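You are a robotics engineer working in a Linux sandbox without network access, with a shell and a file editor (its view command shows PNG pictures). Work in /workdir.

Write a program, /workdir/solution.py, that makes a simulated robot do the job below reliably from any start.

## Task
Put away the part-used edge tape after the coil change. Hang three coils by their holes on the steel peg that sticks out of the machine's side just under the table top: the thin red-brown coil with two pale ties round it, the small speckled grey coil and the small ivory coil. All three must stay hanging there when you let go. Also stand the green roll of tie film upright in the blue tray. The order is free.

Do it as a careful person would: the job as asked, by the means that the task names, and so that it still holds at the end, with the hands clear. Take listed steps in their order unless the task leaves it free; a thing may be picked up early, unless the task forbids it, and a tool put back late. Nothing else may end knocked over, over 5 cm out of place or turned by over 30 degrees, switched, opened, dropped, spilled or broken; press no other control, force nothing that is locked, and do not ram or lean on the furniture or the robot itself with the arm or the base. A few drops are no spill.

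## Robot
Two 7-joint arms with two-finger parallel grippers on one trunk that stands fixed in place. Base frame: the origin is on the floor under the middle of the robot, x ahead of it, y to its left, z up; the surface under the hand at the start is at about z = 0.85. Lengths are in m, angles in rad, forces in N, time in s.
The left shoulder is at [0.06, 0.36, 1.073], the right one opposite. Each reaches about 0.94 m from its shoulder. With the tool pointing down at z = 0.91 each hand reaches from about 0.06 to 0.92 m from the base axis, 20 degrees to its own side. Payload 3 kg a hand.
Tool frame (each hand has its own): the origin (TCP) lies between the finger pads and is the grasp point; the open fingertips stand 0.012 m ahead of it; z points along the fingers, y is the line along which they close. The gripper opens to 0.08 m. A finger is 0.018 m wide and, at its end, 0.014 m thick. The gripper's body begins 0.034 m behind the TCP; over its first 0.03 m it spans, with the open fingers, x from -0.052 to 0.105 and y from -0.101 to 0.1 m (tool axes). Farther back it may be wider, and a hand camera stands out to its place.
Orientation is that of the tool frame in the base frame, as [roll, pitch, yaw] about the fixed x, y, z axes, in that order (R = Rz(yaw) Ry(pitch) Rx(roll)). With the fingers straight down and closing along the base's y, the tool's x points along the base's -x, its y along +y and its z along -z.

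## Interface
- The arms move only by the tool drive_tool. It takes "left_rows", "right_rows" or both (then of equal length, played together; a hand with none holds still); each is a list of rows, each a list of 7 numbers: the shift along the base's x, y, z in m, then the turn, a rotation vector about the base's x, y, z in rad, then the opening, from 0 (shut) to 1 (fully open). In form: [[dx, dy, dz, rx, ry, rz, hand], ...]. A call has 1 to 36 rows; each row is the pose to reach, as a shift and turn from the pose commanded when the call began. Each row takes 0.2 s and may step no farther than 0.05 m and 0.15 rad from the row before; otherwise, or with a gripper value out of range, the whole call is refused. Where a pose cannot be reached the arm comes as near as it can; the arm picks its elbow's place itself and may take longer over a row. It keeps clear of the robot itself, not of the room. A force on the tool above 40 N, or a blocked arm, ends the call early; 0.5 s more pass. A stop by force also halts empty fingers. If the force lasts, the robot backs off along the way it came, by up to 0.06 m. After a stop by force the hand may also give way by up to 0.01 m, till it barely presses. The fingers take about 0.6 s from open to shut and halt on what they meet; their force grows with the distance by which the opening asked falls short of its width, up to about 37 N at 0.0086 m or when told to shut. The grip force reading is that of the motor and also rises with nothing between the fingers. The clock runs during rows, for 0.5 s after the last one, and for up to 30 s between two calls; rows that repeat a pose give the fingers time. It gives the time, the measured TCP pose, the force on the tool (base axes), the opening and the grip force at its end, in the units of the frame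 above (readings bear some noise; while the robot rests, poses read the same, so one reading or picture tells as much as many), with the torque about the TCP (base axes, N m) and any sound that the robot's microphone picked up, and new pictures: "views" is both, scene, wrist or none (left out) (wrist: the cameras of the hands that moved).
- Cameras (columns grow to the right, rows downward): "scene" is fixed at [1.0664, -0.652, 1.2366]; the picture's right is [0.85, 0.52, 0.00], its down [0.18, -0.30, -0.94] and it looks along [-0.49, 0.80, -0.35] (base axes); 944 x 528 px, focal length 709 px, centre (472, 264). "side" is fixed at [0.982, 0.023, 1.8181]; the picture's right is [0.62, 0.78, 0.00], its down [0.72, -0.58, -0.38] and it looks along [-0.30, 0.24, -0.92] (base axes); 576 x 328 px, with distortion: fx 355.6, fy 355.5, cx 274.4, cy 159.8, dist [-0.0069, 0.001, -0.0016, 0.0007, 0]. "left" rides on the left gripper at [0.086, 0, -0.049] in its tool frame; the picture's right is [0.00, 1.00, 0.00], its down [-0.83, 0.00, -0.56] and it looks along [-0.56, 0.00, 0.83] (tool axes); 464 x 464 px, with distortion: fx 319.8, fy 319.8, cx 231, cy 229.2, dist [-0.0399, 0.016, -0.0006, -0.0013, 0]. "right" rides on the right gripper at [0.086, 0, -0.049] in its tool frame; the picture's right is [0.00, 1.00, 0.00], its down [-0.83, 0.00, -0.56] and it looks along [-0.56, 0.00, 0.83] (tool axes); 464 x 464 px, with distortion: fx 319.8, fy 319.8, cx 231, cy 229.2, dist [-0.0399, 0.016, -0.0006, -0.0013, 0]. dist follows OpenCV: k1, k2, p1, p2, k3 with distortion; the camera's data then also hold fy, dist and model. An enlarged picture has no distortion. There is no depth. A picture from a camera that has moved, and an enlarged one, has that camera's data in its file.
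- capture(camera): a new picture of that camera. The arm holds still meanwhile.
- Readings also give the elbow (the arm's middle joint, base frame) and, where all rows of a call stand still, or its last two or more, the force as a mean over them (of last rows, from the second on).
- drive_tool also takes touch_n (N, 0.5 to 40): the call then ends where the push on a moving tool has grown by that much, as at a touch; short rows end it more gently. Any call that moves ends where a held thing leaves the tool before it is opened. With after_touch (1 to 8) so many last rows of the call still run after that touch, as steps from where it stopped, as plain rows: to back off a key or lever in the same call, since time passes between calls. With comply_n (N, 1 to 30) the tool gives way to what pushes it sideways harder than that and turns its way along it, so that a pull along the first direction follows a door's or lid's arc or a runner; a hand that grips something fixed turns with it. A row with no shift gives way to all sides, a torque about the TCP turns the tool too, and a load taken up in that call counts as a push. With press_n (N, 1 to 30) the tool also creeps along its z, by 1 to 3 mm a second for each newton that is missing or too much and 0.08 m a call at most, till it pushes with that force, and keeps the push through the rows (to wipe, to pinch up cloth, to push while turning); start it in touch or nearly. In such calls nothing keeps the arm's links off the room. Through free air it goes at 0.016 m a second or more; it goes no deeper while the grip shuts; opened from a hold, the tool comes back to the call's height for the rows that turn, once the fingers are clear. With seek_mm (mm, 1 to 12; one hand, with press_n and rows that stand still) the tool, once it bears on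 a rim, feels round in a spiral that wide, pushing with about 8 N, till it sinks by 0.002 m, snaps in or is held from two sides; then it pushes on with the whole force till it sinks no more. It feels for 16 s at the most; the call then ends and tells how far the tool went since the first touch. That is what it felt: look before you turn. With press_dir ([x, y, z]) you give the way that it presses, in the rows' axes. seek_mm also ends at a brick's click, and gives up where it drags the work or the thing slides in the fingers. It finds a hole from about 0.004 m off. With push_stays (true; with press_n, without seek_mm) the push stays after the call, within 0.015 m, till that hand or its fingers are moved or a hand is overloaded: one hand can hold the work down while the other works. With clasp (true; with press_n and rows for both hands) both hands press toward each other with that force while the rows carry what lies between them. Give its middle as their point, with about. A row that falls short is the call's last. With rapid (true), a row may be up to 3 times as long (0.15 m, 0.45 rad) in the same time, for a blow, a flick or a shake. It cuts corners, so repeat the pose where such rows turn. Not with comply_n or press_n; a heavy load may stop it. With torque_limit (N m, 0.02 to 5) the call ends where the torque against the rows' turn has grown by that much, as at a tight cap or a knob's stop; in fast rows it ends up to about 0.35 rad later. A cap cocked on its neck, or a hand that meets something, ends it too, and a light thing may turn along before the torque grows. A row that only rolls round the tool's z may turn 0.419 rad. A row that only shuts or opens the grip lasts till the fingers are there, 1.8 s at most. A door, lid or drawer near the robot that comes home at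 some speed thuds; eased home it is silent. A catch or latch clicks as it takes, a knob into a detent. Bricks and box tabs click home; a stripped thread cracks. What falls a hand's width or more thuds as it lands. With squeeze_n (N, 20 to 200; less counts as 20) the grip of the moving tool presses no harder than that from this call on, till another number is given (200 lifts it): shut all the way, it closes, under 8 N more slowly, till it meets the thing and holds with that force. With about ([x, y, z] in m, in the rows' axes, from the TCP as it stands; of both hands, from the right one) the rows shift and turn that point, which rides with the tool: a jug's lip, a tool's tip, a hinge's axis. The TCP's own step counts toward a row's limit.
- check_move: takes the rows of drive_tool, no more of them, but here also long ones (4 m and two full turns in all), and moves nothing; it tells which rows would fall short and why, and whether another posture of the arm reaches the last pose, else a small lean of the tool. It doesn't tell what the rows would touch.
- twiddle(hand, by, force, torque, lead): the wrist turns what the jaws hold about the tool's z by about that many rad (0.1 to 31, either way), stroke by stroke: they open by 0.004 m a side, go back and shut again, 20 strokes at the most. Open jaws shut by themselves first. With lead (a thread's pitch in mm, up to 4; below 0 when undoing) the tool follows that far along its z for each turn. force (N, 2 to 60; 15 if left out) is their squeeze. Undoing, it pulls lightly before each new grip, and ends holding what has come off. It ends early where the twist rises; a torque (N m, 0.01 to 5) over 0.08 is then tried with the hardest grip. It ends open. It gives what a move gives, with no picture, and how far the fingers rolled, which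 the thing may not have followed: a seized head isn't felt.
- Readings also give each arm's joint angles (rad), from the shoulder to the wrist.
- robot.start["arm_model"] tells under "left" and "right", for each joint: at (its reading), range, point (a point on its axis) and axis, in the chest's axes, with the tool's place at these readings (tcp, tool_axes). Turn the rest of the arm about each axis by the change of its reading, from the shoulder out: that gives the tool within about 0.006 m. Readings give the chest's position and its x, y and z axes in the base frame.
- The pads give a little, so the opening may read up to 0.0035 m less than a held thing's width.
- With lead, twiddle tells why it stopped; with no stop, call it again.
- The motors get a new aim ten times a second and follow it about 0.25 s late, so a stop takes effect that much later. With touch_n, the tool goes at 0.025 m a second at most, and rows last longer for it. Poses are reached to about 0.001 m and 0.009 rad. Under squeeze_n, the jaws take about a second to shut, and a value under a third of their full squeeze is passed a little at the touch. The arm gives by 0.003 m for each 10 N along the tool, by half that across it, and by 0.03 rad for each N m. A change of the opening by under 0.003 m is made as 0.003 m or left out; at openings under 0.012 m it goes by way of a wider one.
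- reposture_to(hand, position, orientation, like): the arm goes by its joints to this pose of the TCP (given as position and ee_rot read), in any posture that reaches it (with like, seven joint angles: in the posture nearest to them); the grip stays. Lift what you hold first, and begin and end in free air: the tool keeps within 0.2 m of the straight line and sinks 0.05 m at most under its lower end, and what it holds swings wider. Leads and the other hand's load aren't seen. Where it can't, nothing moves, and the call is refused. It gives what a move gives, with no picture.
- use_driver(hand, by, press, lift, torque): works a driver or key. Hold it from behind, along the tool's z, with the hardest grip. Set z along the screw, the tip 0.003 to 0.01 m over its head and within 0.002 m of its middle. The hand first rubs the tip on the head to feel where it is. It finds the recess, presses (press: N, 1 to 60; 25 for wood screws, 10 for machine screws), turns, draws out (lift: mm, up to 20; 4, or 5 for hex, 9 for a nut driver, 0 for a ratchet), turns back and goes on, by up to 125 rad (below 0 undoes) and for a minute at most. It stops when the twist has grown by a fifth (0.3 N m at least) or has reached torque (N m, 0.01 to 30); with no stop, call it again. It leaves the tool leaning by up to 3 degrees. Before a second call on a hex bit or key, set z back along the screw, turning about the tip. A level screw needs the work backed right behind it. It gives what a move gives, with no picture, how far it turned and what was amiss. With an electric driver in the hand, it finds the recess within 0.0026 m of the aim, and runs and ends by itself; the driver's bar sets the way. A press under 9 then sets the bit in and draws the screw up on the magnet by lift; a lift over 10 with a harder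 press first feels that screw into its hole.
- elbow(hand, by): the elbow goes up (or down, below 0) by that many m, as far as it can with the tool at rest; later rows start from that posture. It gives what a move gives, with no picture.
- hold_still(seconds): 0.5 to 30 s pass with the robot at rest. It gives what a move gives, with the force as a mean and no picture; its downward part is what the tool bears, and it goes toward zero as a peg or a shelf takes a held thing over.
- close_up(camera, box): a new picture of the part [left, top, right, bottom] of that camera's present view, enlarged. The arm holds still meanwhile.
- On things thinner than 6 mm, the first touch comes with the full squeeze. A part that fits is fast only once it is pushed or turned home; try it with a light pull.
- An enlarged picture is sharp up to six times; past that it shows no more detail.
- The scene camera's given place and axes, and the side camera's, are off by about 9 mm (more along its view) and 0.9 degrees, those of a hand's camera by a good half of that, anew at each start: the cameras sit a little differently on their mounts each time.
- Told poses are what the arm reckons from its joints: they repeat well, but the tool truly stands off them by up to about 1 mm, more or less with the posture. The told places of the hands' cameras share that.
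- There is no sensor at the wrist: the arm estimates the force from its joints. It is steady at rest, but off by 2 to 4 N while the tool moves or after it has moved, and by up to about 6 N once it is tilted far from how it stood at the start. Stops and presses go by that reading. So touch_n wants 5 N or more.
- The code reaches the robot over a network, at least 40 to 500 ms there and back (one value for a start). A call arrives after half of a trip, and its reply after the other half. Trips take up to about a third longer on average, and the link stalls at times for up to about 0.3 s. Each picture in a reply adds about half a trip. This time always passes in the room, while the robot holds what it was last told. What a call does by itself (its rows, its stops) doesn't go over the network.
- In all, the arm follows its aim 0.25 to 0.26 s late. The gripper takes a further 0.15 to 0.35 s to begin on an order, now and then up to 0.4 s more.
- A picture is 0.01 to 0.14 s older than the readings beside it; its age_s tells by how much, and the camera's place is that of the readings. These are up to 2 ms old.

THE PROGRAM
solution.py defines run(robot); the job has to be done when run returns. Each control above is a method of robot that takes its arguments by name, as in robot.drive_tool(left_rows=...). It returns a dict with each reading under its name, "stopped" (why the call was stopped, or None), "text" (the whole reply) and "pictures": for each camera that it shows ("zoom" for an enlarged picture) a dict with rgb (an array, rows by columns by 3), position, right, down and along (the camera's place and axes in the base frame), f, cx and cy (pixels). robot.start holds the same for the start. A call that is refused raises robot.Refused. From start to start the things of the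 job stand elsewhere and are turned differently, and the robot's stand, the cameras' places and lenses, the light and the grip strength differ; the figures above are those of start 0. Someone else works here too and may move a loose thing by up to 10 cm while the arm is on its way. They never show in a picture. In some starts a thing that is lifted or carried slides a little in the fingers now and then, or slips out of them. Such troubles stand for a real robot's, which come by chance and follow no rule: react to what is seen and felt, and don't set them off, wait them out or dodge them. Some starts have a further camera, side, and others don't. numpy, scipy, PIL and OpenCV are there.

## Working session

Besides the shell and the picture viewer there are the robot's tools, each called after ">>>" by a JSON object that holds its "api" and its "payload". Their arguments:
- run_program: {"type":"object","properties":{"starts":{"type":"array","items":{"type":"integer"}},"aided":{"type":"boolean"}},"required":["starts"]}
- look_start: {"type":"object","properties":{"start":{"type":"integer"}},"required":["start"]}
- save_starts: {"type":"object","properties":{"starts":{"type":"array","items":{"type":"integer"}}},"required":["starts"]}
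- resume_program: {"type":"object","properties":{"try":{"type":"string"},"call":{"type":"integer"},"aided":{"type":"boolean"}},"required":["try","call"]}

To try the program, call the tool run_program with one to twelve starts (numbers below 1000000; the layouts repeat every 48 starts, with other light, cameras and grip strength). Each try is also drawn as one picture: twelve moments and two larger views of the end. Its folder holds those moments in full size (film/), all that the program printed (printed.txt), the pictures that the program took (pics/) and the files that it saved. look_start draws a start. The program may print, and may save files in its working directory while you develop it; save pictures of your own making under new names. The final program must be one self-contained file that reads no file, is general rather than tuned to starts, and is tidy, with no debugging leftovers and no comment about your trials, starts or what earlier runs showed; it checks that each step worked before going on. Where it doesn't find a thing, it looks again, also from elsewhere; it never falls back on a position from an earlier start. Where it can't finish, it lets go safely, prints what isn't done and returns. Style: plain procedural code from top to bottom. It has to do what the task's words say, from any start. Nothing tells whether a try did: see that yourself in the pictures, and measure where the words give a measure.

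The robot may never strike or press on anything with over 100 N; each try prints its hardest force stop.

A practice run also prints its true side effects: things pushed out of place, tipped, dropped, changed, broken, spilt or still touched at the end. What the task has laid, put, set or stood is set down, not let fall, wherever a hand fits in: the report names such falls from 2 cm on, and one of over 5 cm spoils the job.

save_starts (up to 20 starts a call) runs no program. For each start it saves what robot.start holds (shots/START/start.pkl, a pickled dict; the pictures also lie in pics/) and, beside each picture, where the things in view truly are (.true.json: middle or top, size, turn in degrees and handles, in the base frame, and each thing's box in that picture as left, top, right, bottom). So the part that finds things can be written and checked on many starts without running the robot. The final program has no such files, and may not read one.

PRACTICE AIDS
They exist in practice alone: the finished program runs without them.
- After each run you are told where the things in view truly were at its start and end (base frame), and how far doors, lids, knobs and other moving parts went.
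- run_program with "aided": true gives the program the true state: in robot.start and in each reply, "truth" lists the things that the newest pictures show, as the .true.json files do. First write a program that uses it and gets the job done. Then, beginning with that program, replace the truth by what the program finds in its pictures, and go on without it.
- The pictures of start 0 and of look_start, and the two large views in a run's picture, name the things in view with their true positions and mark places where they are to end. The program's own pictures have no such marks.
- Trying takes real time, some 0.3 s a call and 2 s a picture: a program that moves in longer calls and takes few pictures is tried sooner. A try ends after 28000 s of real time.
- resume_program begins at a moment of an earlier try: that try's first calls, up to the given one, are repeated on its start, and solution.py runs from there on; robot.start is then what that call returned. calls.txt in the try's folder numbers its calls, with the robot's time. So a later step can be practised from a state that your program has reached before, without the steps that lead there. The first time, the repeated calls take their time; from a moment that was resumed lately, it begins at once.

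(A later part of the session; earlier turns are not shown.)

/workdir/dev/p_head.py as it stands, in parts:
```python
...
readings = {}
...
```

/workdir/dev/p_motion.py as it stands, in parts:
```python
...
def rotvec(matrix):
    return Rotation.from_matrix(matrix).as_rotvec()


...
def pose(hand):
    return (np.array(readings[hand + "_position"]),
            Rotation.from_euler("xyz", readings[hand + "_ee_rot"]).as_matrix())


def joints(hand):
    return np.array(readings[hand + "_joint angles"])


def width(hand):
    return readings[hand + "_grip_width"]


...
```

```bash
cd /workdir && ls && ls dev runs && cat dev/p_head.py dev/p_motion.py
```

```text
dev
pics
runs
shots
solution.py
start0
viz
dev:
e1.py
e2.py
e3.py
kin.py
lib.py
p_head.py
p_job0.py
p_motion.py
p_trace.py
p_truth.py
sheet.py
show.py
study1.py
study2.py

runs:
003_start0
004_start0
005_start17
006_start17
007_start1
008_start1
008_start7
"""Hang three tape coils on the machine's peg and stand the green film roll in the blue tray."""
import cv2
import numpy as np
from scipy import ndimage, optimize
from scipy.spatial.transform import Rotation

UP = np.array([0.0, 0.0, 1.0])
TABLE = 0.85
COILS = {
    "red": dict(outer=0.128, inner=0.100, height=0.022, grasp=0.014),
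    "grey": dict(outer=0.095, inner=0.076, height=0.018, grasp=0.014),
    "ivory": dict(outer=0.085, inner=0.068, height=0.032, grasp=0.019),
}
ROLL_RADIUS, ROLL_HEIGHT = 0.03, 0.072
TRAY_HALF, TRAY_RIM, TRAY_FLOOR = np.array([0.085, 0.06]), 0.045, 0.005
JAR_RADIUS, JAR_HEIGHT = 0.043, 0.131
PARK = {"left": (0.30, 0.60, 1.15), "right": (0.38, -0.42, 1.15)}

readings = {}
aim = {}
opening = {}
arms = {}
world = {}


class Setback(Exception):
    """A step did not work out."""


# ---------------------------------------------------------------- geometry

def unit(a):
    return np.asarray(a, float) / np.linalg.norm(a)


def level(a):
    return np.array([a[0], a[1], 0.0])


def at_height(p, z):
    return np.array([p[0], p[1], z])


def turn(axis, angle):
    x, y, z = axis
    k = np.array([[0, -z, y], [z, 0, -x], [-y, x, 0]])
    return np.eye(3) + np.sin(angle) * k + (1 - np.cos(angle)) * k @ k


def rotvec(matrix):
    return Rotation.from_matrix(matrix).as_rotvec()


def tool_axes(closing, pointing):
    """The tool's axes as columns, from the line of closing and the way the fingers point."""
    z = unit(pointing)
    y = unit(closing - z * (z @ closing))
    return np.column_stack([np.cross(y, z), y, z])


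# ---------------------------------------------------------------- the arms' kinematics

def read_arm(start, hand):
    model, chest = start["arm_model"][hand], np.array(start["chest position"])
    left, _, right = np.linalg.svd(np.array(model["tool_axes"]).T)
    low, high = np.array(model["range"]).T
    return dict(at=np.array(model["at"]), low=low, high=high, points=np.array(model["point"]) + chest,
                axes=[unit(a) for a in model["axis"]], tcp=np.array(model["tcp"]) + chest, tool=left @ right)


def forward(hand, q):
    """The tool's place and axes, and the joints' points and axes, at these joint angles."""
    arm, rot, shift = arms[hand], np.eye(3), np.zeros(3)
    points, axes = np.zeros((7, 3)), np.zeros((7, 3))
    for i in range(7):
        points[i], axes[i] = rot @ arm["points"][i] + shift, rot @ arm["axes"][i]
        rot = rot @ turn(arm["axes"][i], q[i] - arm["at"][i])
        shift = points[i] - rot @ arm["points"][i]
    return rot @ arm["tcp"] + shift, rot @ arm["tool"], points, axes


def inverse(hand, p, axes, like):
    """Joint angles near `like` that put the tool at this pose, clear of their ends; else None."""
    low, high = arms[hand]["low"] + 0.08, arms[hand]["high"] - 0.08
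    low[3] = 0.55
    q = np.clip(like, low, high)
    for _ in range(60):
        now, rot, points, joint_axes = forward(hand, q)
        error = np.r_[p - now, 0.3 * rotvec(axes @ rot.T)]
        if np.linalg.norm(error) < 5e-4:
            return q
        jacobian = np.vstack([np.cross(joint_axes, now - points).T, 0.3 * joint_axes.T])
        step = jacobian.T @ np.linalg.solve(jacobian @ jacobian.T + 2e-4 * np.eye(6), error)
        q = np.clip(q + step * min(1.0, 0.3 / np.abs(step).max()), low, high)
    return None


def shoulder(hand):
    return arms[hand]["points"][0]


def outward(hand, p):
    return unit(level(p - shoulder(hand)))


def posture(hand, p, axes):
    """Joint angles for a pose with the fingers pointing down or forward and down, elbow up."""
    out = outward(hand, p)
    sign = arms[hand]["axes"][0][2]
    pitch = np.arctan2(axes[:, 2] @ out, -axes[2, 2])
    yaw = np.arctan2(-axes[:, 1] @ out, axes[:, 1] @ np.cross(UP, out))
    wrist = (-sign * yaw + 3.9) % (2 * np.pi) - 3.9
    return inverse(hand, p, axes, [sign * np.arctan2(out[1], out[0]), 0.4, 0, 1.7, 0, 1.0 - pitch, wrist])


# ---------------------------------------------------------------- moving

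def note(reply):
    readings.update(reply)
    return reply


def pose(hand):
    return (np.array(readings[hand + "_position"]),
            Rotation.from_euler("xyz", readings[hand + "_ee_rot"]).as_matrix())


def joints(hand):
    return np.array(readings[hand + "_joint angles"])


def width(hand):
    return readings[hand + "_grip_width"]


def follow(robot, hand, path, **options):
    """Drive through a list of poses; True if the tool came to the last one unhindered."""
    for first in range(0, len(path), 36):
        part = path[first:first + 36]
        p0, axes0 = aim[hand]
        rows = [np.r_[p - p0, rotvec(axes @ axes0.T), opening[hand]].tolist() for p, axes in part]
        reply = note(robot.drive_tool(**{hand + "_rows": rows}, **options))
        trace(hand, part[-1], reply)  #DEV
        if reply["stopped"] or np.linalg.norm(pose(hand)[0] - part[-1][0]) > 0.005:
            aim[hand] = pose(hand)
            return False
        aim[hand] = part[-1]
    return True


def eased(steps):
    """Fractions of a way that begins and ends gently, in steps of 1 / `steps` at the most."""
    n = max(1, int(np.ceil(1.5 * steps)))
    s = np.arange(1, n + 1) / n
    return s * s * (3 - 2 * s)


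def line(start, end, step):
    (p0, axes0), (p1, axes1) = start, end
    swing = rotvec(axes1 @ axes0.T)
    steps = max(np.linalg.norm(p1 - p0) / step, np.linalg.norm(swing) / 0.13)
    return [(p0 + s * (p1 - p0), Rotation.from_rotvec(s * swing).as_matrix() @ axes0) for s in eased(steps)]


def joint_line(hand, q0, q1):
    """The tool's poses while all joints go evenly from one posture to another."""
    poses = [forward(hand, q0 + s * (q1 - q0))[:2] for s in np.linspace(0, 1, 21)]
    steps = max(max(np.linalg.norm(p1 - p0) / 0.035, np.linalg.norm(rotvec(axes1 @ axes0.T)) / 0.125)
                for (p0, axes0), (p1, axes1) in zip(poses, poses[1:]))
    return [forward(hand, q0 + s * (q1 - q0))[:2] for s in eased(20 * steps)]


def move(robot, hand, p, axes=None, step=0.04, **options):
    """Go straight to a pose; True if the tool got there unhindered."""
    goal = (np.array(p, float), aim[hand][1] if axes is None else axes)
    return follow(robot, hand, line(aim[hand], goal, step), **options)


def feel(robot, hand, p, axes=None, force=7):
    """Go straight to a pose, slowly and only as far as the first touch; True if there was none."""
    return move(robot, hand, p, axes, step=0.007, touch_n=force)


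def travel(robot, hand, p, axes, q=None):
    """Take the arm by its joints to a pose in free air."""
    p = np.array(p, float)
    q = posture(hand, p, axes) if q is None else q
    if q is None:
        raise Setback("the %s hand can't reach a place it needs" % hand)
    try:
        reply = note(robot.reposture_to(hand=hand, position=p.tolist(), like=q.tolist(),
                                        orientation=Rotation.from_matrix(axes).as_euler("xyz").tolist()))
    except robot.Refused as why:
        raise Setback("the %s arm found no way: %s" % (hand, why))
    trace(hand, (p, axes), reply)  #DEV
    if reply["stopped"] or np.linalg.norm(pose(hand)[0] - p) > 0.005:
        aim[hand] = pose(hand)
        raise Setback("the %s arm was stopped on its way" % hand)
    aim[hand] = (p, axes)


def set_fingers(robot, hand, gap, **options):
    opening[hand] = float(np.clip(gap / 0.08, 0, 1))
    follow(robot, hand, [aim[hand]], **options)


def rise(robot, hand, z):
    p = aim[hand][0]
    if p[2] < z - 0.002:
        back = max(0.0, np.linalg.norm(level(p - shoulder(hand))) - 0.74)
        move(robot, hand, at_height(p, z) - min(back, 0.04) * outward(hand, p))


def park(robot, hand):
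    if np.linalg.norm(aim[hand][0] - PARK[hand]) > 0.01:
        rise(robot, hand, TABLE + 0.2)
        travel(robot, hand, PARK[hand], tool_axes(np.array([0.0, 1.0, 0.0]), -UP))
```

```bash
cd /workdir && cat dev/p_trace.py dev/p_truth.py dev/p_job0.py; cat dev/show.py dev/sheet.py dev/kin.py
```

```text
def trace(hand, goal, reply):
    p, R = pose(hand)
    f = lambda a, n=3: ' '.join('%.*f' % (n, x) for x in a)
    print('  %s t%.0f p %s e %.1f/%.3f q %s F %s w %.4f %s' % (hand[0], readings['t'], f(p), 1000 * np.linalg.norm(p - goal[0]),
          np.linalg.norm(rotvec(R @ goal[1].T)), f(joints(hand), 2), f(readings[hand + '_wrist_force'], 0), width(hand),
          (reply['stopped'] or '')[:150]), [l[:150] for l in reply['text'].split('\n') if 'sound' in l or 'reach' in l or 'heard' in l] or '')


import json
NAMES = {'red': 'red-brown tape coil', 'grey': 'small grey tape coil', 'ivory': 'small ivory tape coil', 'roll': 'green tie film roll', 'tray': 'offcut tray', 'peg': 'coil peg'}
TR = {}
LOG = []
def picture(robot, hand, tag=''):
    r = robot.capture(camera=hand)
    for t in r.get('truth', []): TR[t['name']] = t
    pic = r['pictures'][hand]
    LOG.append(dict(tag=tag, hand=hand, pic=pic, truth=r.get('truth'), pose=pose(hand), width=width(hand), known=dict(TR)))
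    return pic
def dump():
    import pickle
    pickle.dump(LOG, open('log.pkl', 'wb'))
def tc(name):
    t = TR[NAMES[name]]
    return np.array(t.get('centre', t.get('top')))
def held_report(robot, hand, name, tag):
    picture(robot, hand, tag + ' ' + name)
    p, R = pose(hand)
    print('HELD', tag, name, np.round(1000 * R.T @ (tc(name) - p), 0), 'tilt', TR[NAMES[name]]['tilt'], 'yaw', TR[NAMES[name]]['yaw'])


def survey(robot):
    for t in robot.start['truth']: TR[t['name']] = t
    flat = tool_axes(np.array([0.0, 1.0, 0.0]), -UP)
    for hand, p in (('right', (0.40, -0.10, 1.30)), ('left', (0.40, 0.36, 1.30))):
        move(robot, hand, p, flat)
        picture(robot, hand, 'survey')
    u = unit([1, 1, 0]); P = tc('peg')
    world['in'] = u; world['side'] = np.cross(UP, u); world['peg'] = P
    for n in COILS: world[n] = tc(n)
    world['hung'] = []


def peg_views(robot):
    u, v, P = world['in'], world['side'], world['peg']
    stud = P - 0.055 * u + 0.02 * UP
    for yaw, pitch in ((0, 0.0), (0.8, 0.0), (-0.8, 0.0)):
        d = turn(UP, yaw) @ u
        axes = tool_axes(np.cross(UP, d), -UP * np.cos(pitch) + d * np.sin(pitch))
        along = axes @ np.array([-0.56, 0, 0.83])
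        p = stud + 0.02 * u - 0.22 * along - axes @ np.array([0.086, 0, -0.049])
        travel(robot, 'right', p, axes) if yaw == 0 else move(robot, 'right', p, axes)
        picture(robot, 'right', 'peg')


def coil_grasp(hand, name, centre):
    coil = COILS[name]
    middle = (coil["outer"] + coil["inner"]) / 2
    best = None
    for angle in (0, 0.3, -0.3, 0.6, -0.6, 0.9, -0.9):
        out = turn(UP, angle) @ outward(hand, centre)
        axes = tool_axes(out if hand == "left" else -out, -UP)
        p = at_height(centre - middle * out, TABLE + coil["grasp"])
        q = posture(hand, p + 0.05 * UP, axes)
        if q is None or q[3] < 0.8:
            continue
        finger = p - 0.04 * out
        room = min([0.02] + [np.linalg.norm(level(finger - world[n])) - COILS[n]["outer"] for n in COILS if n != name and n not in world['hung']])
        score = room - 0.003 * abs(angle)
        if best is None or score > best[0]:
            best = (score, p, axes)
    return best and best[1:]


def pick_coil(robot, hand, name):
    coil = COILS[name]
    wall = coil['outer'] - coil['inner']
    for attempt in range(5):
        g = coil_grasp(hand, name, world[name])
        if g is None:
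            return False
        p, axes = g
        rise(robot, hand, TABLE + 0.2)
        travel(robot, hand, at_height(p, TABLE + 0.2) - 0.04 * outward(hand, p) + 0.04 * axes[:, 0], axes)
        picture(robot, hand, 'hover ' + name)
        world[name] = tc(name)
        g = coil_grasp(hand, name, world[name])
        if g is None:
            return False
        p, axes = g
        opening[hand] = (wall + 0.036) / 0.08
        move(robot, hand, at_height(p, TABLE + coil['height'] + 0.035), axes)
        picture(robot, hand, 'low ' + name)
        if np.linalg.norm(tc(name) - world[name]) > 0.004:
            print('MOVED', name, world[name], tc(name)); world[name] = tc(name)
            continue
        if not feel(robot, hand, p) and pose(hand)[0][2] > p[2] + 0.004:
            print('BLOCKED'); continue
        set_fingers(robot, hand, 0, squeeze_n=200)
        if abs(width(hand) - wall) > 0.004:
            print('MISSED'); set_fingers(robot, hand, wall + 0.036); continue
        held_report(robot, hand, name, 'gripped')
        return True
    raise Setback('no grip')


def carry(robot, hand, path, name, **kw):
    ok = follow(robot, hand, path, **kw)
    if width(hand) < 0.008 or not ok:
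        print('LOST', name, readings['text'][-600:])
        picture(robot, hand, 'lost ' + name); r = robot.capture(camera='scene')
        robot.hold_still(seconds=2); r = robot.capture(camera='side')
        for t in r['truth']: TR[t['name']] = t
        print(TR[NAMES[name]])
        world[name] = tc(name)
        set_fingers(robot, hand, 0.08)
        raise Setback('lost')


def stage(robot, name):
    park(robot, 'right')
    coil = COILS[name]; u, v, P = world['in'], world['side'], world['peg']
    middle = (coil["outer"] + coil["inner"]) / 2
    best = None
    for du in (0.0, 0.03, 0.06):
        for dv in np.arange(-0.1, 0.25, 0.025):
            c = at_height(P + (0.07 + coil['outer'] + du) * u + dv * v, TABLE)
            far = max(np.linalg.norm(level(c - shoulder(h))) - middle for h in arms)
            room = min([0.03] + [np.linalg.norm(level(c - world[n])) - COILS[n]["outer"] - coil['outer'] for n in COILS if n != name and n not in world['hung']])
            if room > 0.01 and (best is None or far < best[0]): best = (far, c)
    print('STAGE', name, best)
    if not pick_coil(robot, 'left', name): raise Setback('out of reach')
    p, axes = aim['left']; c = best[1]; out = outward('left', c)
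    end = at_height(c - middle * out, p[2]); axes1 = tool_axes(out, -UP)
    a, b = (p + 0.06 * UP, axes), (end + 0.06 * UP, axes1)
    carry(robot, 'left', line(aim['left'], a, 0.02), name)
    carry(robot, 'left', line(a, b, 0.03), name)
    held_report(robot, 'left', name, 'staged')
    feel(robot, 'left', end - 0.002 * UP, force=6)
    set_fingers(robot, 'left', coil['outer'] - coil['inner'] + 0.03)
    rise(robot, 'left', TABLE + 0.2)
    world[name] = c
    park(robot, 'left')


def hang(robot, name):
    coil = COILS[name]; u, v, P = world['in'], world['side'], world['peg']; hand = 'right'
    middle = (coil["outer"] + coil["inner"]) / 2
    a = turn(v, np.radians(5)) @ u
    axes = tool_axes(-v, a); up = axes[:, 0]
    def tcp(far_face, above): return P + (far_face - coil['grasp']) * a + (above - coil['inner']) * up - middle * v
    far = 0.058 - 0.006 - sum(COILS[n]['height'] + 0.007 for n in world['hung'])
    p, ax = aim[hand]
    lift = (at_height(p, TABLE + 0.1), ax)
    carry(robot, hand, line(aim[hand], lift, 0.02), name)
    top = (at_height(P - 0.17 * u - 0.05 * v, TABLE + 0.15), tool_axes(-u, -UP))
    carry(robot, hand, line(lift, top, 0.04), name)
    held_report(robot, hand, name, 'top')
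    q0 = joints(hand)
    pre = tcp(-0.12, 0.034)
    q1 = inverse(hand, pre, axes, [-0.55, 1.2, 0.5, 2.15, 2.05, 1.2, -0.35])
    carry(robot, hand, joint_line(hand, q0, q1), name)
    move(robot, hand, pre, axes)
    held_report(robot, hand, name, 'pre')
    past = -0.048 + coil['height'] + 0.006
    move(robot, hand, tcp(-0.075, 0.034), step=0.02)
    ok = [feel(robot, hand, tcp(past, 0.034)), feel(robot, hand, tcp(past, 0.01)), feel(robot, hand, tcp(far, 0.01)), feel(robot, hand, tcp(far, -0.012), force=6)]
    print('THREAD', ok, 'stop above', (pose(hand)[0] - tcp(far, 0)) @ up)
    held_report(robot, hand, name, 'down')
    set_fingers(robot, hand, coil['outer'] - coil['inner'] + 0.03)
    move(robot, hand, tcp(-0.12, 0), step=0.02)
    world['hung'].append(name)
    opening[hand] = 1.0
    move(robot, hand, P - 0.2 * u - 0.04 * v + 0.0 * UP)
    picture(robot, hand, 'front ' + name)
    travel(robot, hand, at_height(P - 0.1 * u - 0.1 * v, TABLE + 0.12), top[1])
    picture(robot, hand, 'above ' + name)
    for n in world['hung']: print('HUNG', n, np.round([(tc(n) - P) @ u, (tc(n) - P) @ v, tc(n)[2]], 3), TR[NAMES[n]]['tilt'], TR[NAMES[n]]['yaw'])


def roll(robot):
    hand = 'left'; park(robot, 'right'); opening[hand] = 1.0
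    u, v, P = world['in'], world['side'], world['peg']
    jar = P + 0.693 * u + 0.31 * v
    travel(robot, hand, (0.6, 0.42, 1.2), tool_axes(np.array([0, 1., 0]), -UP)); set_fingers(robot, hand, 0.08)
    picture(robot, hand, 'far')
    for attempt in range(6):
        c = tc('roll'); world['roll'] = c
        if TR[NAMES['roll']]['tilt'] > 10: print('ROLL LIES'); return
        if np.linalg.norm(level(c - tc('tray'))) < 0.03: return
        g = at_height(c, TABLE + 0.057); best = None
        for b in np.radians([0, 15, 25, 35, 45, 55]):
            for yaw in np.arange(-1.2, 1.3, 0.2):
                d = turn(UP, yaw) @ outward(hand, c); z = np.sin(b) * d - np.cos(b) * UP
                axes = tool_axes(np.cross(d, UP) * (1 if b > 0 else -1), z)
                pts = np.array([[x, y, zz] for x in (-0.025, 0.025) for y in np.linspace(-0.1, 0.1, 9) for zz in (-0.034, -0.07, -0.1)] + [[0.105, 0, -0.04], [0.08, 0, -0.034], [-0.052, 0, -0.034]]) @ axes.T + g
                room = np.maximum(np.linalg.norm((pts - jar)[:, :2], axis=1) - JAR_RADIUS, pts[:, 2] - TABLE - JAR_HEIGHT).min()
                score = min(room, 0.025) - 0.01 * b - 0.002 * abs(yaw)
                if (best is None or score > best[0]) and posture(hand, g + 0.003 * d, axes) is not None:
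                    best = (score, axes, b, yaw, room)
        _, axes, b, yaw, room = best; print('ROLL GRASP', np.degrees(b), yaw, room)
        z = axes[:, 2]
        travel(robot, hand, g - 0.16 * z + 0.04 * UP, axes)
        picture(robot, hand, 'hover roll')
        move(robot, hand, g - 0.07 * z)
        picture(robot, hand, 'low roll')
        if np.linalg.norm(tc('roll') - c) > 0.004:
            print('MOVED roll'); move(robot, hand, g - 0.16 * z + 0.04 * UP); continue
        feel(robot, hand, g)
        set_fingers(robot, hand, 0, squeeze_n=25)
        held_report(robot, hand, 'roll', 'gripped')
        try:
            direct = b < np.radians(30)
            end = at_height(tc('tray'), g[2] + TRAY_FLOOR) if direct else at_height(P + 0.3 * u + 0.12 * v, g[2])
            swing = np.arctan2(np.cross(outward(hand, g), outward(hand, end))[2], outward(hand, g) @ outward(hand, end))
            A = (g + 0.07 * UP - 0.015 * outward(hand, g), axes); B = (at_height(end, g[2] + 0.07), turn(UP, swing) @ axes)
            carry(robot, hand, line(aim[hand], A, 0.02), 'roll')
            carry(robot, hand, line(A, B, 0.03), 'roll')
            held_report(robot, hand, 'roll', 'over')
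            move(robot, hand, end + 0.02 * UP, step=0.02)
            feel(robot, hand, end - 0.004 * UP, force=6)
            set_fingers(robot, hand, 0.08)
            move(robot, hand, aim[hand][0] - 0.06 * B[1][:, 2] + 0.03 * UP, step=0.02)
        except Setback as why:
            print('SETBACK', why)
        rise(robot, hand, TABLE + 0.22)
        picture(robot, hand, 'after roll'); robot.capture(camera='scene')


def run(robot):
    note(robot.start)
    for hand in PARK:
        arms[hand], aim[hand], opening[hand] = read_arm(robot.start, hand), pose(hand), 1.0
    try:
        survey(robot)
        peg_views(robot)
        for attempt in range(6):
            left = [n for n in COILS if n not in world['hung']]
            if not left: break
            name = min(left, key=lambda n: np.linalg.norm(level(world[n] - shoulder('right'))) - COILS[n]['outer'])
            print('COIL', name)
            try:
                park(robot, 'left')
                if not pick_coil(robot, 'right', name):
                    stage(robot, name)
                    if not pick_coil(robot, 'right', name): continue
                hang(robot, name)
            except Setback as why:
                print('SETBACK', why)
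                if world[name][2] < 0.8: break
        roll(robot)
        park(robot, 'left')
    finally:
        dump()
import sys,cv2,glob
sys.path.insert(0,'/workdir/dev')
from sheet import sheet
out,cols,w=sys.argv[1],int(sys.argv[2]),int(sys.argv[3])
ims=[]
for f in sys.argv[4:]:
    im=cv2.imread(f)[:,:,::-1].copy()
    im=cv2.resize(im,(w,int(im.shape[0]*w/im.shape[1])),interpolation=cv2.INTER_AREA if w<im.shape[1] else cv2.INTER_CUBIC)
    p=f.split('/')
    cv2.putText(im,(p[1].split('_')[-1]+' ' if len(p)>2 else '')+p[-1][:-4],(4,14),0,0.5,(255,255,0),1)
    ims.append(im)
sheet(ims,cols,out)
import pickle,sys,numpy as np,cv2
def sheet(ims,cols,name,w=None):
    if w: ims=[cv2.resize(i,(w,int(i.shape[0]*w/i.shape[1])),interpolation=cv2.INTER_AREA) for i in ims]
    h=max(i.shape[0] for i in ims); ww=max(i.shape[1] for i in ims)
    rows=(len(ims)+cols-1)//cols
    out=np.zeros((rows*h,cols*ww,3),np.uint8)
    for k,i in enumerate(ims):
        out[k//cols*h:k//cols*h+i.shape[0],k%cols*ww:k%cols*ww+i.shape[1]]=i
    cv2.imwrite(name,out[:,:,::-1])
if __name__=='__main__':
    cam=sys.argv[1]; a,b=int(sys.argv[2]),int(sys.argv[3])
    ims=[]
    for s in range(a,b):
        st=pickle.load(open(f'shots/{s}/start.pkl','rb'))
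        im=st['pictures'][cam]['rgb'].copy()
        cv2.putText(im,str(s),(10,40),0,1.3,(255,255,0),3)
        ims.append(im)
    sheet(ims,int(sys.argv[4]),sys.argv[6],int(sys.argv[5]))
import numpy as np, pickle, json, glob
from scipy.spatial.transform import Rotation as Rot
np.set_printoptions(precision=3,suppress=True,linewidth=200)
def load(s): return pickle.load(open(f'/workdir/shots/{s}/start.pkl','rb'))
def truth(s):
    th={}
    for f in glob.glob(f'/workdir/shots/{s}/pics/*.true.json'):
        for t in json.load(open(f))['things']: th[t['name']]=t
    return th
def rot(a,t):
    x,y,z=a; c=np.cos(t); s=np.sin(t); k=1-c
    return np.array([[c+x*x*k,x*y*k-z*s,x*z*k+y*s],[y*x*k+z*s,c+y*y*k,y*z*k-x*s],[z*x*k-y*s,z*y*k+x*s,c+z*z*k]])
def model(st,hand):
    m=st['arm_model'][hand]; c=np.array(st['chest position'])
    ax=np.array(m['axis']); ax/=np.linalg.norm(ax,axis=1)[:,None]
    U,_,V=np.linalg.svd(np.array(m['tool_axes']).T)
    return dict(at=np.array(m['at']),lo=np.array(m['range'])[:,0],hi=np.array(m['range'])[:,1],pt=np.array(m['point'])+c,ax=ax,tcp=np.array(m['tcp'])+c,R=U@V)
def fk(m,q):
    R=np.eye(3); t=np.zeros(3); P=np.zeros((7,3)); A=np.zeros((7,3))
    for i in range(7):
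        P[i]=R@m['pt'][i]+t; A[i]=R@m['ax'][i]
        R=R@rot(m['ax'][i],q[i]-m['at'][i]); t=P[i]-R@m['pt'][i]
    return R@m['tcp']+t,R@m['R'],P,A
def logR(R):
    w=np.array([R[2,1]-R[1,2],R[0,2]-R[2,0],R[1,0]-R[0,1]])/2; s=np.linalg.norm(w); c=(np.trace(R)-1)/2
    if s<1e-6: return w if c>0 else Rot.from_matrix(R).as_rotvec()
    return w*np.arctan2(s,c)/s
def ik(m,p,R,q,it=60,centre=0.0):
    q=np.array(q,float); mid=(m['lo']+m['hi'])/2; half=(m['hi']-m['lo'])/2
    for k in range(it):
        pp,RR,P,A=fk(m,q)
        e=np.r_[p-pp,0.3*logR(R@RR.T)]
        if np.linalg.norm(e)<2e-4 and (centre==0 or k>it//2): return q,True
        J=np.vstack([np.cross(A,pp-P).T,0.3*A.T])
        Ji=J.T@np.linalg.inv(J@J.T+4e-4*np.eye(6))
        dq=Ji@e
        if centre and k<it//2:
            x=(q-mid)/half
            g=-centre*x**5
            n=np.linalg.svd(J)[2][-1]
            dq+=n*(n@g)
        s=np.abs(dq).max()
        if s>0.3: dq*=0.3/s
        q=np.clip(q+dq,m['lo'],m['hi'])
    return q,np.linalg.norm(e)<1e-3
def margin(m,q): return min((q-m['lo']).min(),(m['hi']-q).min())
```

View /workdir/runs/008_start7/film.png

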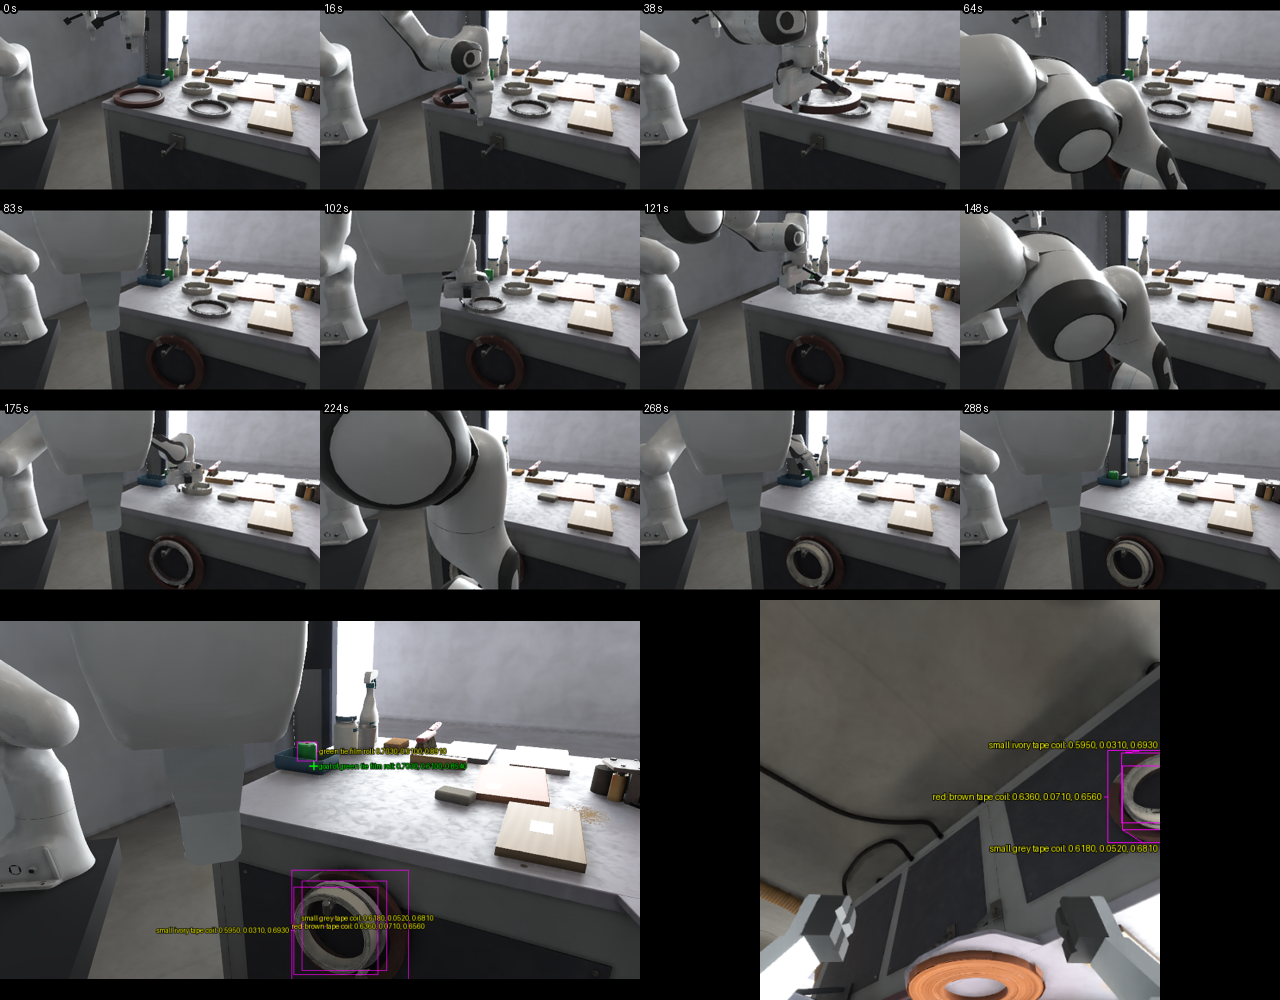

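```bash
cd /workdir && ls runs/008_start7 runs/008_start7/pics | head -70; grep -v '^  [lr] t' runs/008_start7/printed.txt | head -60;  grep -v '^  [lr] t' runs/008_start1/printed.txt | head -60
```

```text
runs/008_start7:
calls.txt
film
film.png
log.pkl
pics
printed.txt
solution.py

runs/008_start7/pics:
000_left.json
000_left.png
000_right.json
000_right.png
000_scene.json
000_scene.png
000_side.json
000_side.png
002_right.json
002_right.png
004_left.json
004_left.png
007_right.json
007_right.png
010_right.json
010_right.png
012_right.json
012_right.png
018_right.json
018_right.png
020_right.json
020_right.png
024_right.json
024_right.png
028_right.json
028_right.png
034_right.json
034_right.png
042_right.json
042_right.png
047_right.json
047_right.png
050_right.json
050_right.png
055_left.json
055_left.png
058_left.json
058_left.png
061_left.json
061_left.png
065_left.json
065_left.png
073_right.json
073_right.png
076_right.json
076_right.png
079_right.json
079_right.png
083_right.json
083_right.png
088_right.json
088_right.png
096_right.json
096_right.png
101_right.json
101_right.png
103_right.json
103_right.png
108_left.json
108_left.png
COIL red
HELD gripped red [   2. -112.    4.] tilt 0 yaw 54.0
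HELD top red [   4. -112.    4.] tilt 1 yaw 42.0
HELD pre red [   3. -113.    3.] tilt 85 yaw 135.0
THREAD [True, True, True, False] stop above -0.001475961395413257
HELD down red [   3. -113.    3.] tilt 85 yaw 135.0
HUNG red [ 0.033 -0.001  0.656] 85 135.0
COIL grey
STAGE grey (np.float64(0.7583997053307973), array([0.65896194, 0.2343833 , 0.85      ]))
HELD gripped grey [ 4. 84.  5.] tilt 0 yaw 148.0
HELD staged grey [ 4. 85.  5.] tilt 0 yaw 152.0
HELD gripped grey [  6. -84.   5.] tilt 0 yaw 149.0
HELD top grey [  5. -84.   4.] tilt 0 yaw 149.0
HELD pre grey [  5. -84.   4.] tilt 85 yaw -64.0
THREAD [True, True, True, False] stop above -0.004581853398405495
HELD down grey [  5. -84.   4.] tilt 85 yaw -66.0
HUNG red [ 0.033 -0.     0.656] 85 135.0
HUNG grey [ 0.007 -0.     0.681] 85 -67.0
COIL ivory
STAGE ivory (np.float64(0.7573997830945051), array([0.65189087, 0.22731223, 0.85      ]))
HELD gripped ivory [-1. 75.  3.] tilt 0 yaw -136.0
HELD staged ivory [-1. 76.  4.] tilt 0 yaw -151.0
HELD gripped ivory [ -3. -75.   3.] tilt 0 yaw -149.0
HELD top ivory [ -4. -74.   3.] tilt 0 yaw -148.0
HELD pre ivory [ -4. -74.   2.] tilt 85 yaw -46.0
THREAD [True, True, True, False] stop above 0.005592728708459808
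HELD down ivory [ -4. -75.   2.] tilt 85 yaw -46.0
HUNG red [0.033 0.001 0.656] 85 135.0
HUNG grey [ 0.007 -0.     0.681] 85 -67.0
HUNG ivory [-0.024  0.001  0.693] 85 -46.0
ROLL GRASP 25.0 -0.20000000000000018 0.02501055250802009
HELD gripped roll [-9. -0. 19.] tilt 0 yaw -49.0
HELD over roll [-9. -1. 19.] tilt 0 yaw -50.0
COIL red
HELD gripped red [  -1. -112.    3.] tilt 0 yaw -135.0
HELD top red [ -10. -112.    5.] tilt 4 yaw -124.0
HELD pre red [ -11. -112.    3.] tilt 80 yaw -43.0
THREAD [True, False, False, False] stop above 0.010295438914373239
HELD down red [  -9. -112.    2.] tilt 82 yaw -43.0
HUNG red [0.026 0.001 0.657] 85 -43.0
COIL grey
HELD gripped grey [  4. -84.   5.] tilt 0 yaw 139.0
HELD top grey [  4. -84.   6.] tilt 0 yaw 169.0
HELD pre grey [  4. -85.   5.] tilt 85 yaw -52.0
THREAD [True, True, True, False] stop above -0.0032056693460918487
HELD down grey [  5. -84.   5.] tilt 85 yaw -52.0
HUNG red [0.026 0.001 0.657] 85 -44.0
HUNG grey [0.008 0.001 0.681] 85 -52.0
COIL ivory
STAGE ivory (np.float64(0.5157461382250887), array([ 0.52850253, -0.00229942,  0.85      ]))
MOVED ivory [0.841 0.094 0.866] [0.809 0.015 0.866]
HELD gripped ivory [ 1. 76.  4.] tilt 0 yaw 155.0
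HELD staged ivory [ 1. 76.  4.] tilt 0 yaw 142.0
HELD gripped ivory [  4. -75.   3.] tilt 0 yaw 139.0
HELD top ivory [  4. -75.   3.] tilt 0 yaw 147.0
HELD pre ivory [  4. -75.   3.] tilt 85 yaw -68.0
THREAD [True, True, True, False] stop above -0.002861586538913525
HELD down ivory [  5. -75.   3.] tilt 85 yaw -68.0
HUNG red [0.026 0.001 0.657] 85 -44.0
HUNG grey [0.008 0.001 0.681] 85 -52.0
HUNG ivory [-0.023  0.001  0.693] 85 -73.0
ROLL GRASP 55.0 0.9999999999999993 0.014776613973574403
HELD gripped roll [-17.   0.  12.] tilt 0 yaw -8.0
HELD over roll [-17.  -0.  12.] tilt 0 yaw -34.0
ROLL GRASP 0.0 -2.220446049250313e-16 0.29123148478276367
HELD gripped roll [-1.  1. 21.] tilt 0 yaw -33.0
HELD over roll [ 0.  0. 21.] tilt 0 yaw -8.0
```

```bash
cd /workdir && cat > dev/p_trace.py <<'EOF'

_log = open('trace.txt', 'w')
_print = print
def print(*a, **k):
    _print(*a, file=_log, flush=True)
    if a and isinstance(a[0], str) and a[0].split(' ')[0] in ('MOVED', 'BLOCKED', 'MISSED', 'LOST', 'SETBACK', 'ROLL LIES'):
        _print(' '.join(str(x) for x in a)[:300])
def trace(hand, goal, reply):
    p, R = pose(hand)
    f = lambda a, n=3: ' '.join('%.*f' % (n, x) for x in a)
    print('  %s t%.0f p %s e %.1f/%.3f q %s F %s T %s w %.4f %s' % (hand[0], readings['t'], f(p), 1000 * np.linalg.norm(p - goal[0]),
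          np.linalg.norm(rotvec(R @ goal[1].T)), f(joints(hand), 2), f(readings[hand + '_wrist_force'], 0), f(readings[hand + '_torque'], 2), width(hand),
          (reply['stopped'] or '')[:150]), [l[:150] for l in reply['text'].split('\n') if 'sound' in l or 'reach' in l or 'heard' in l] or '')
EOF
cat dev/p_head.py dev/p_motion.py dev/p_trace.py dev/p_truth.py dev/p_job0.py > solution.py
```

```text
(no output)
```

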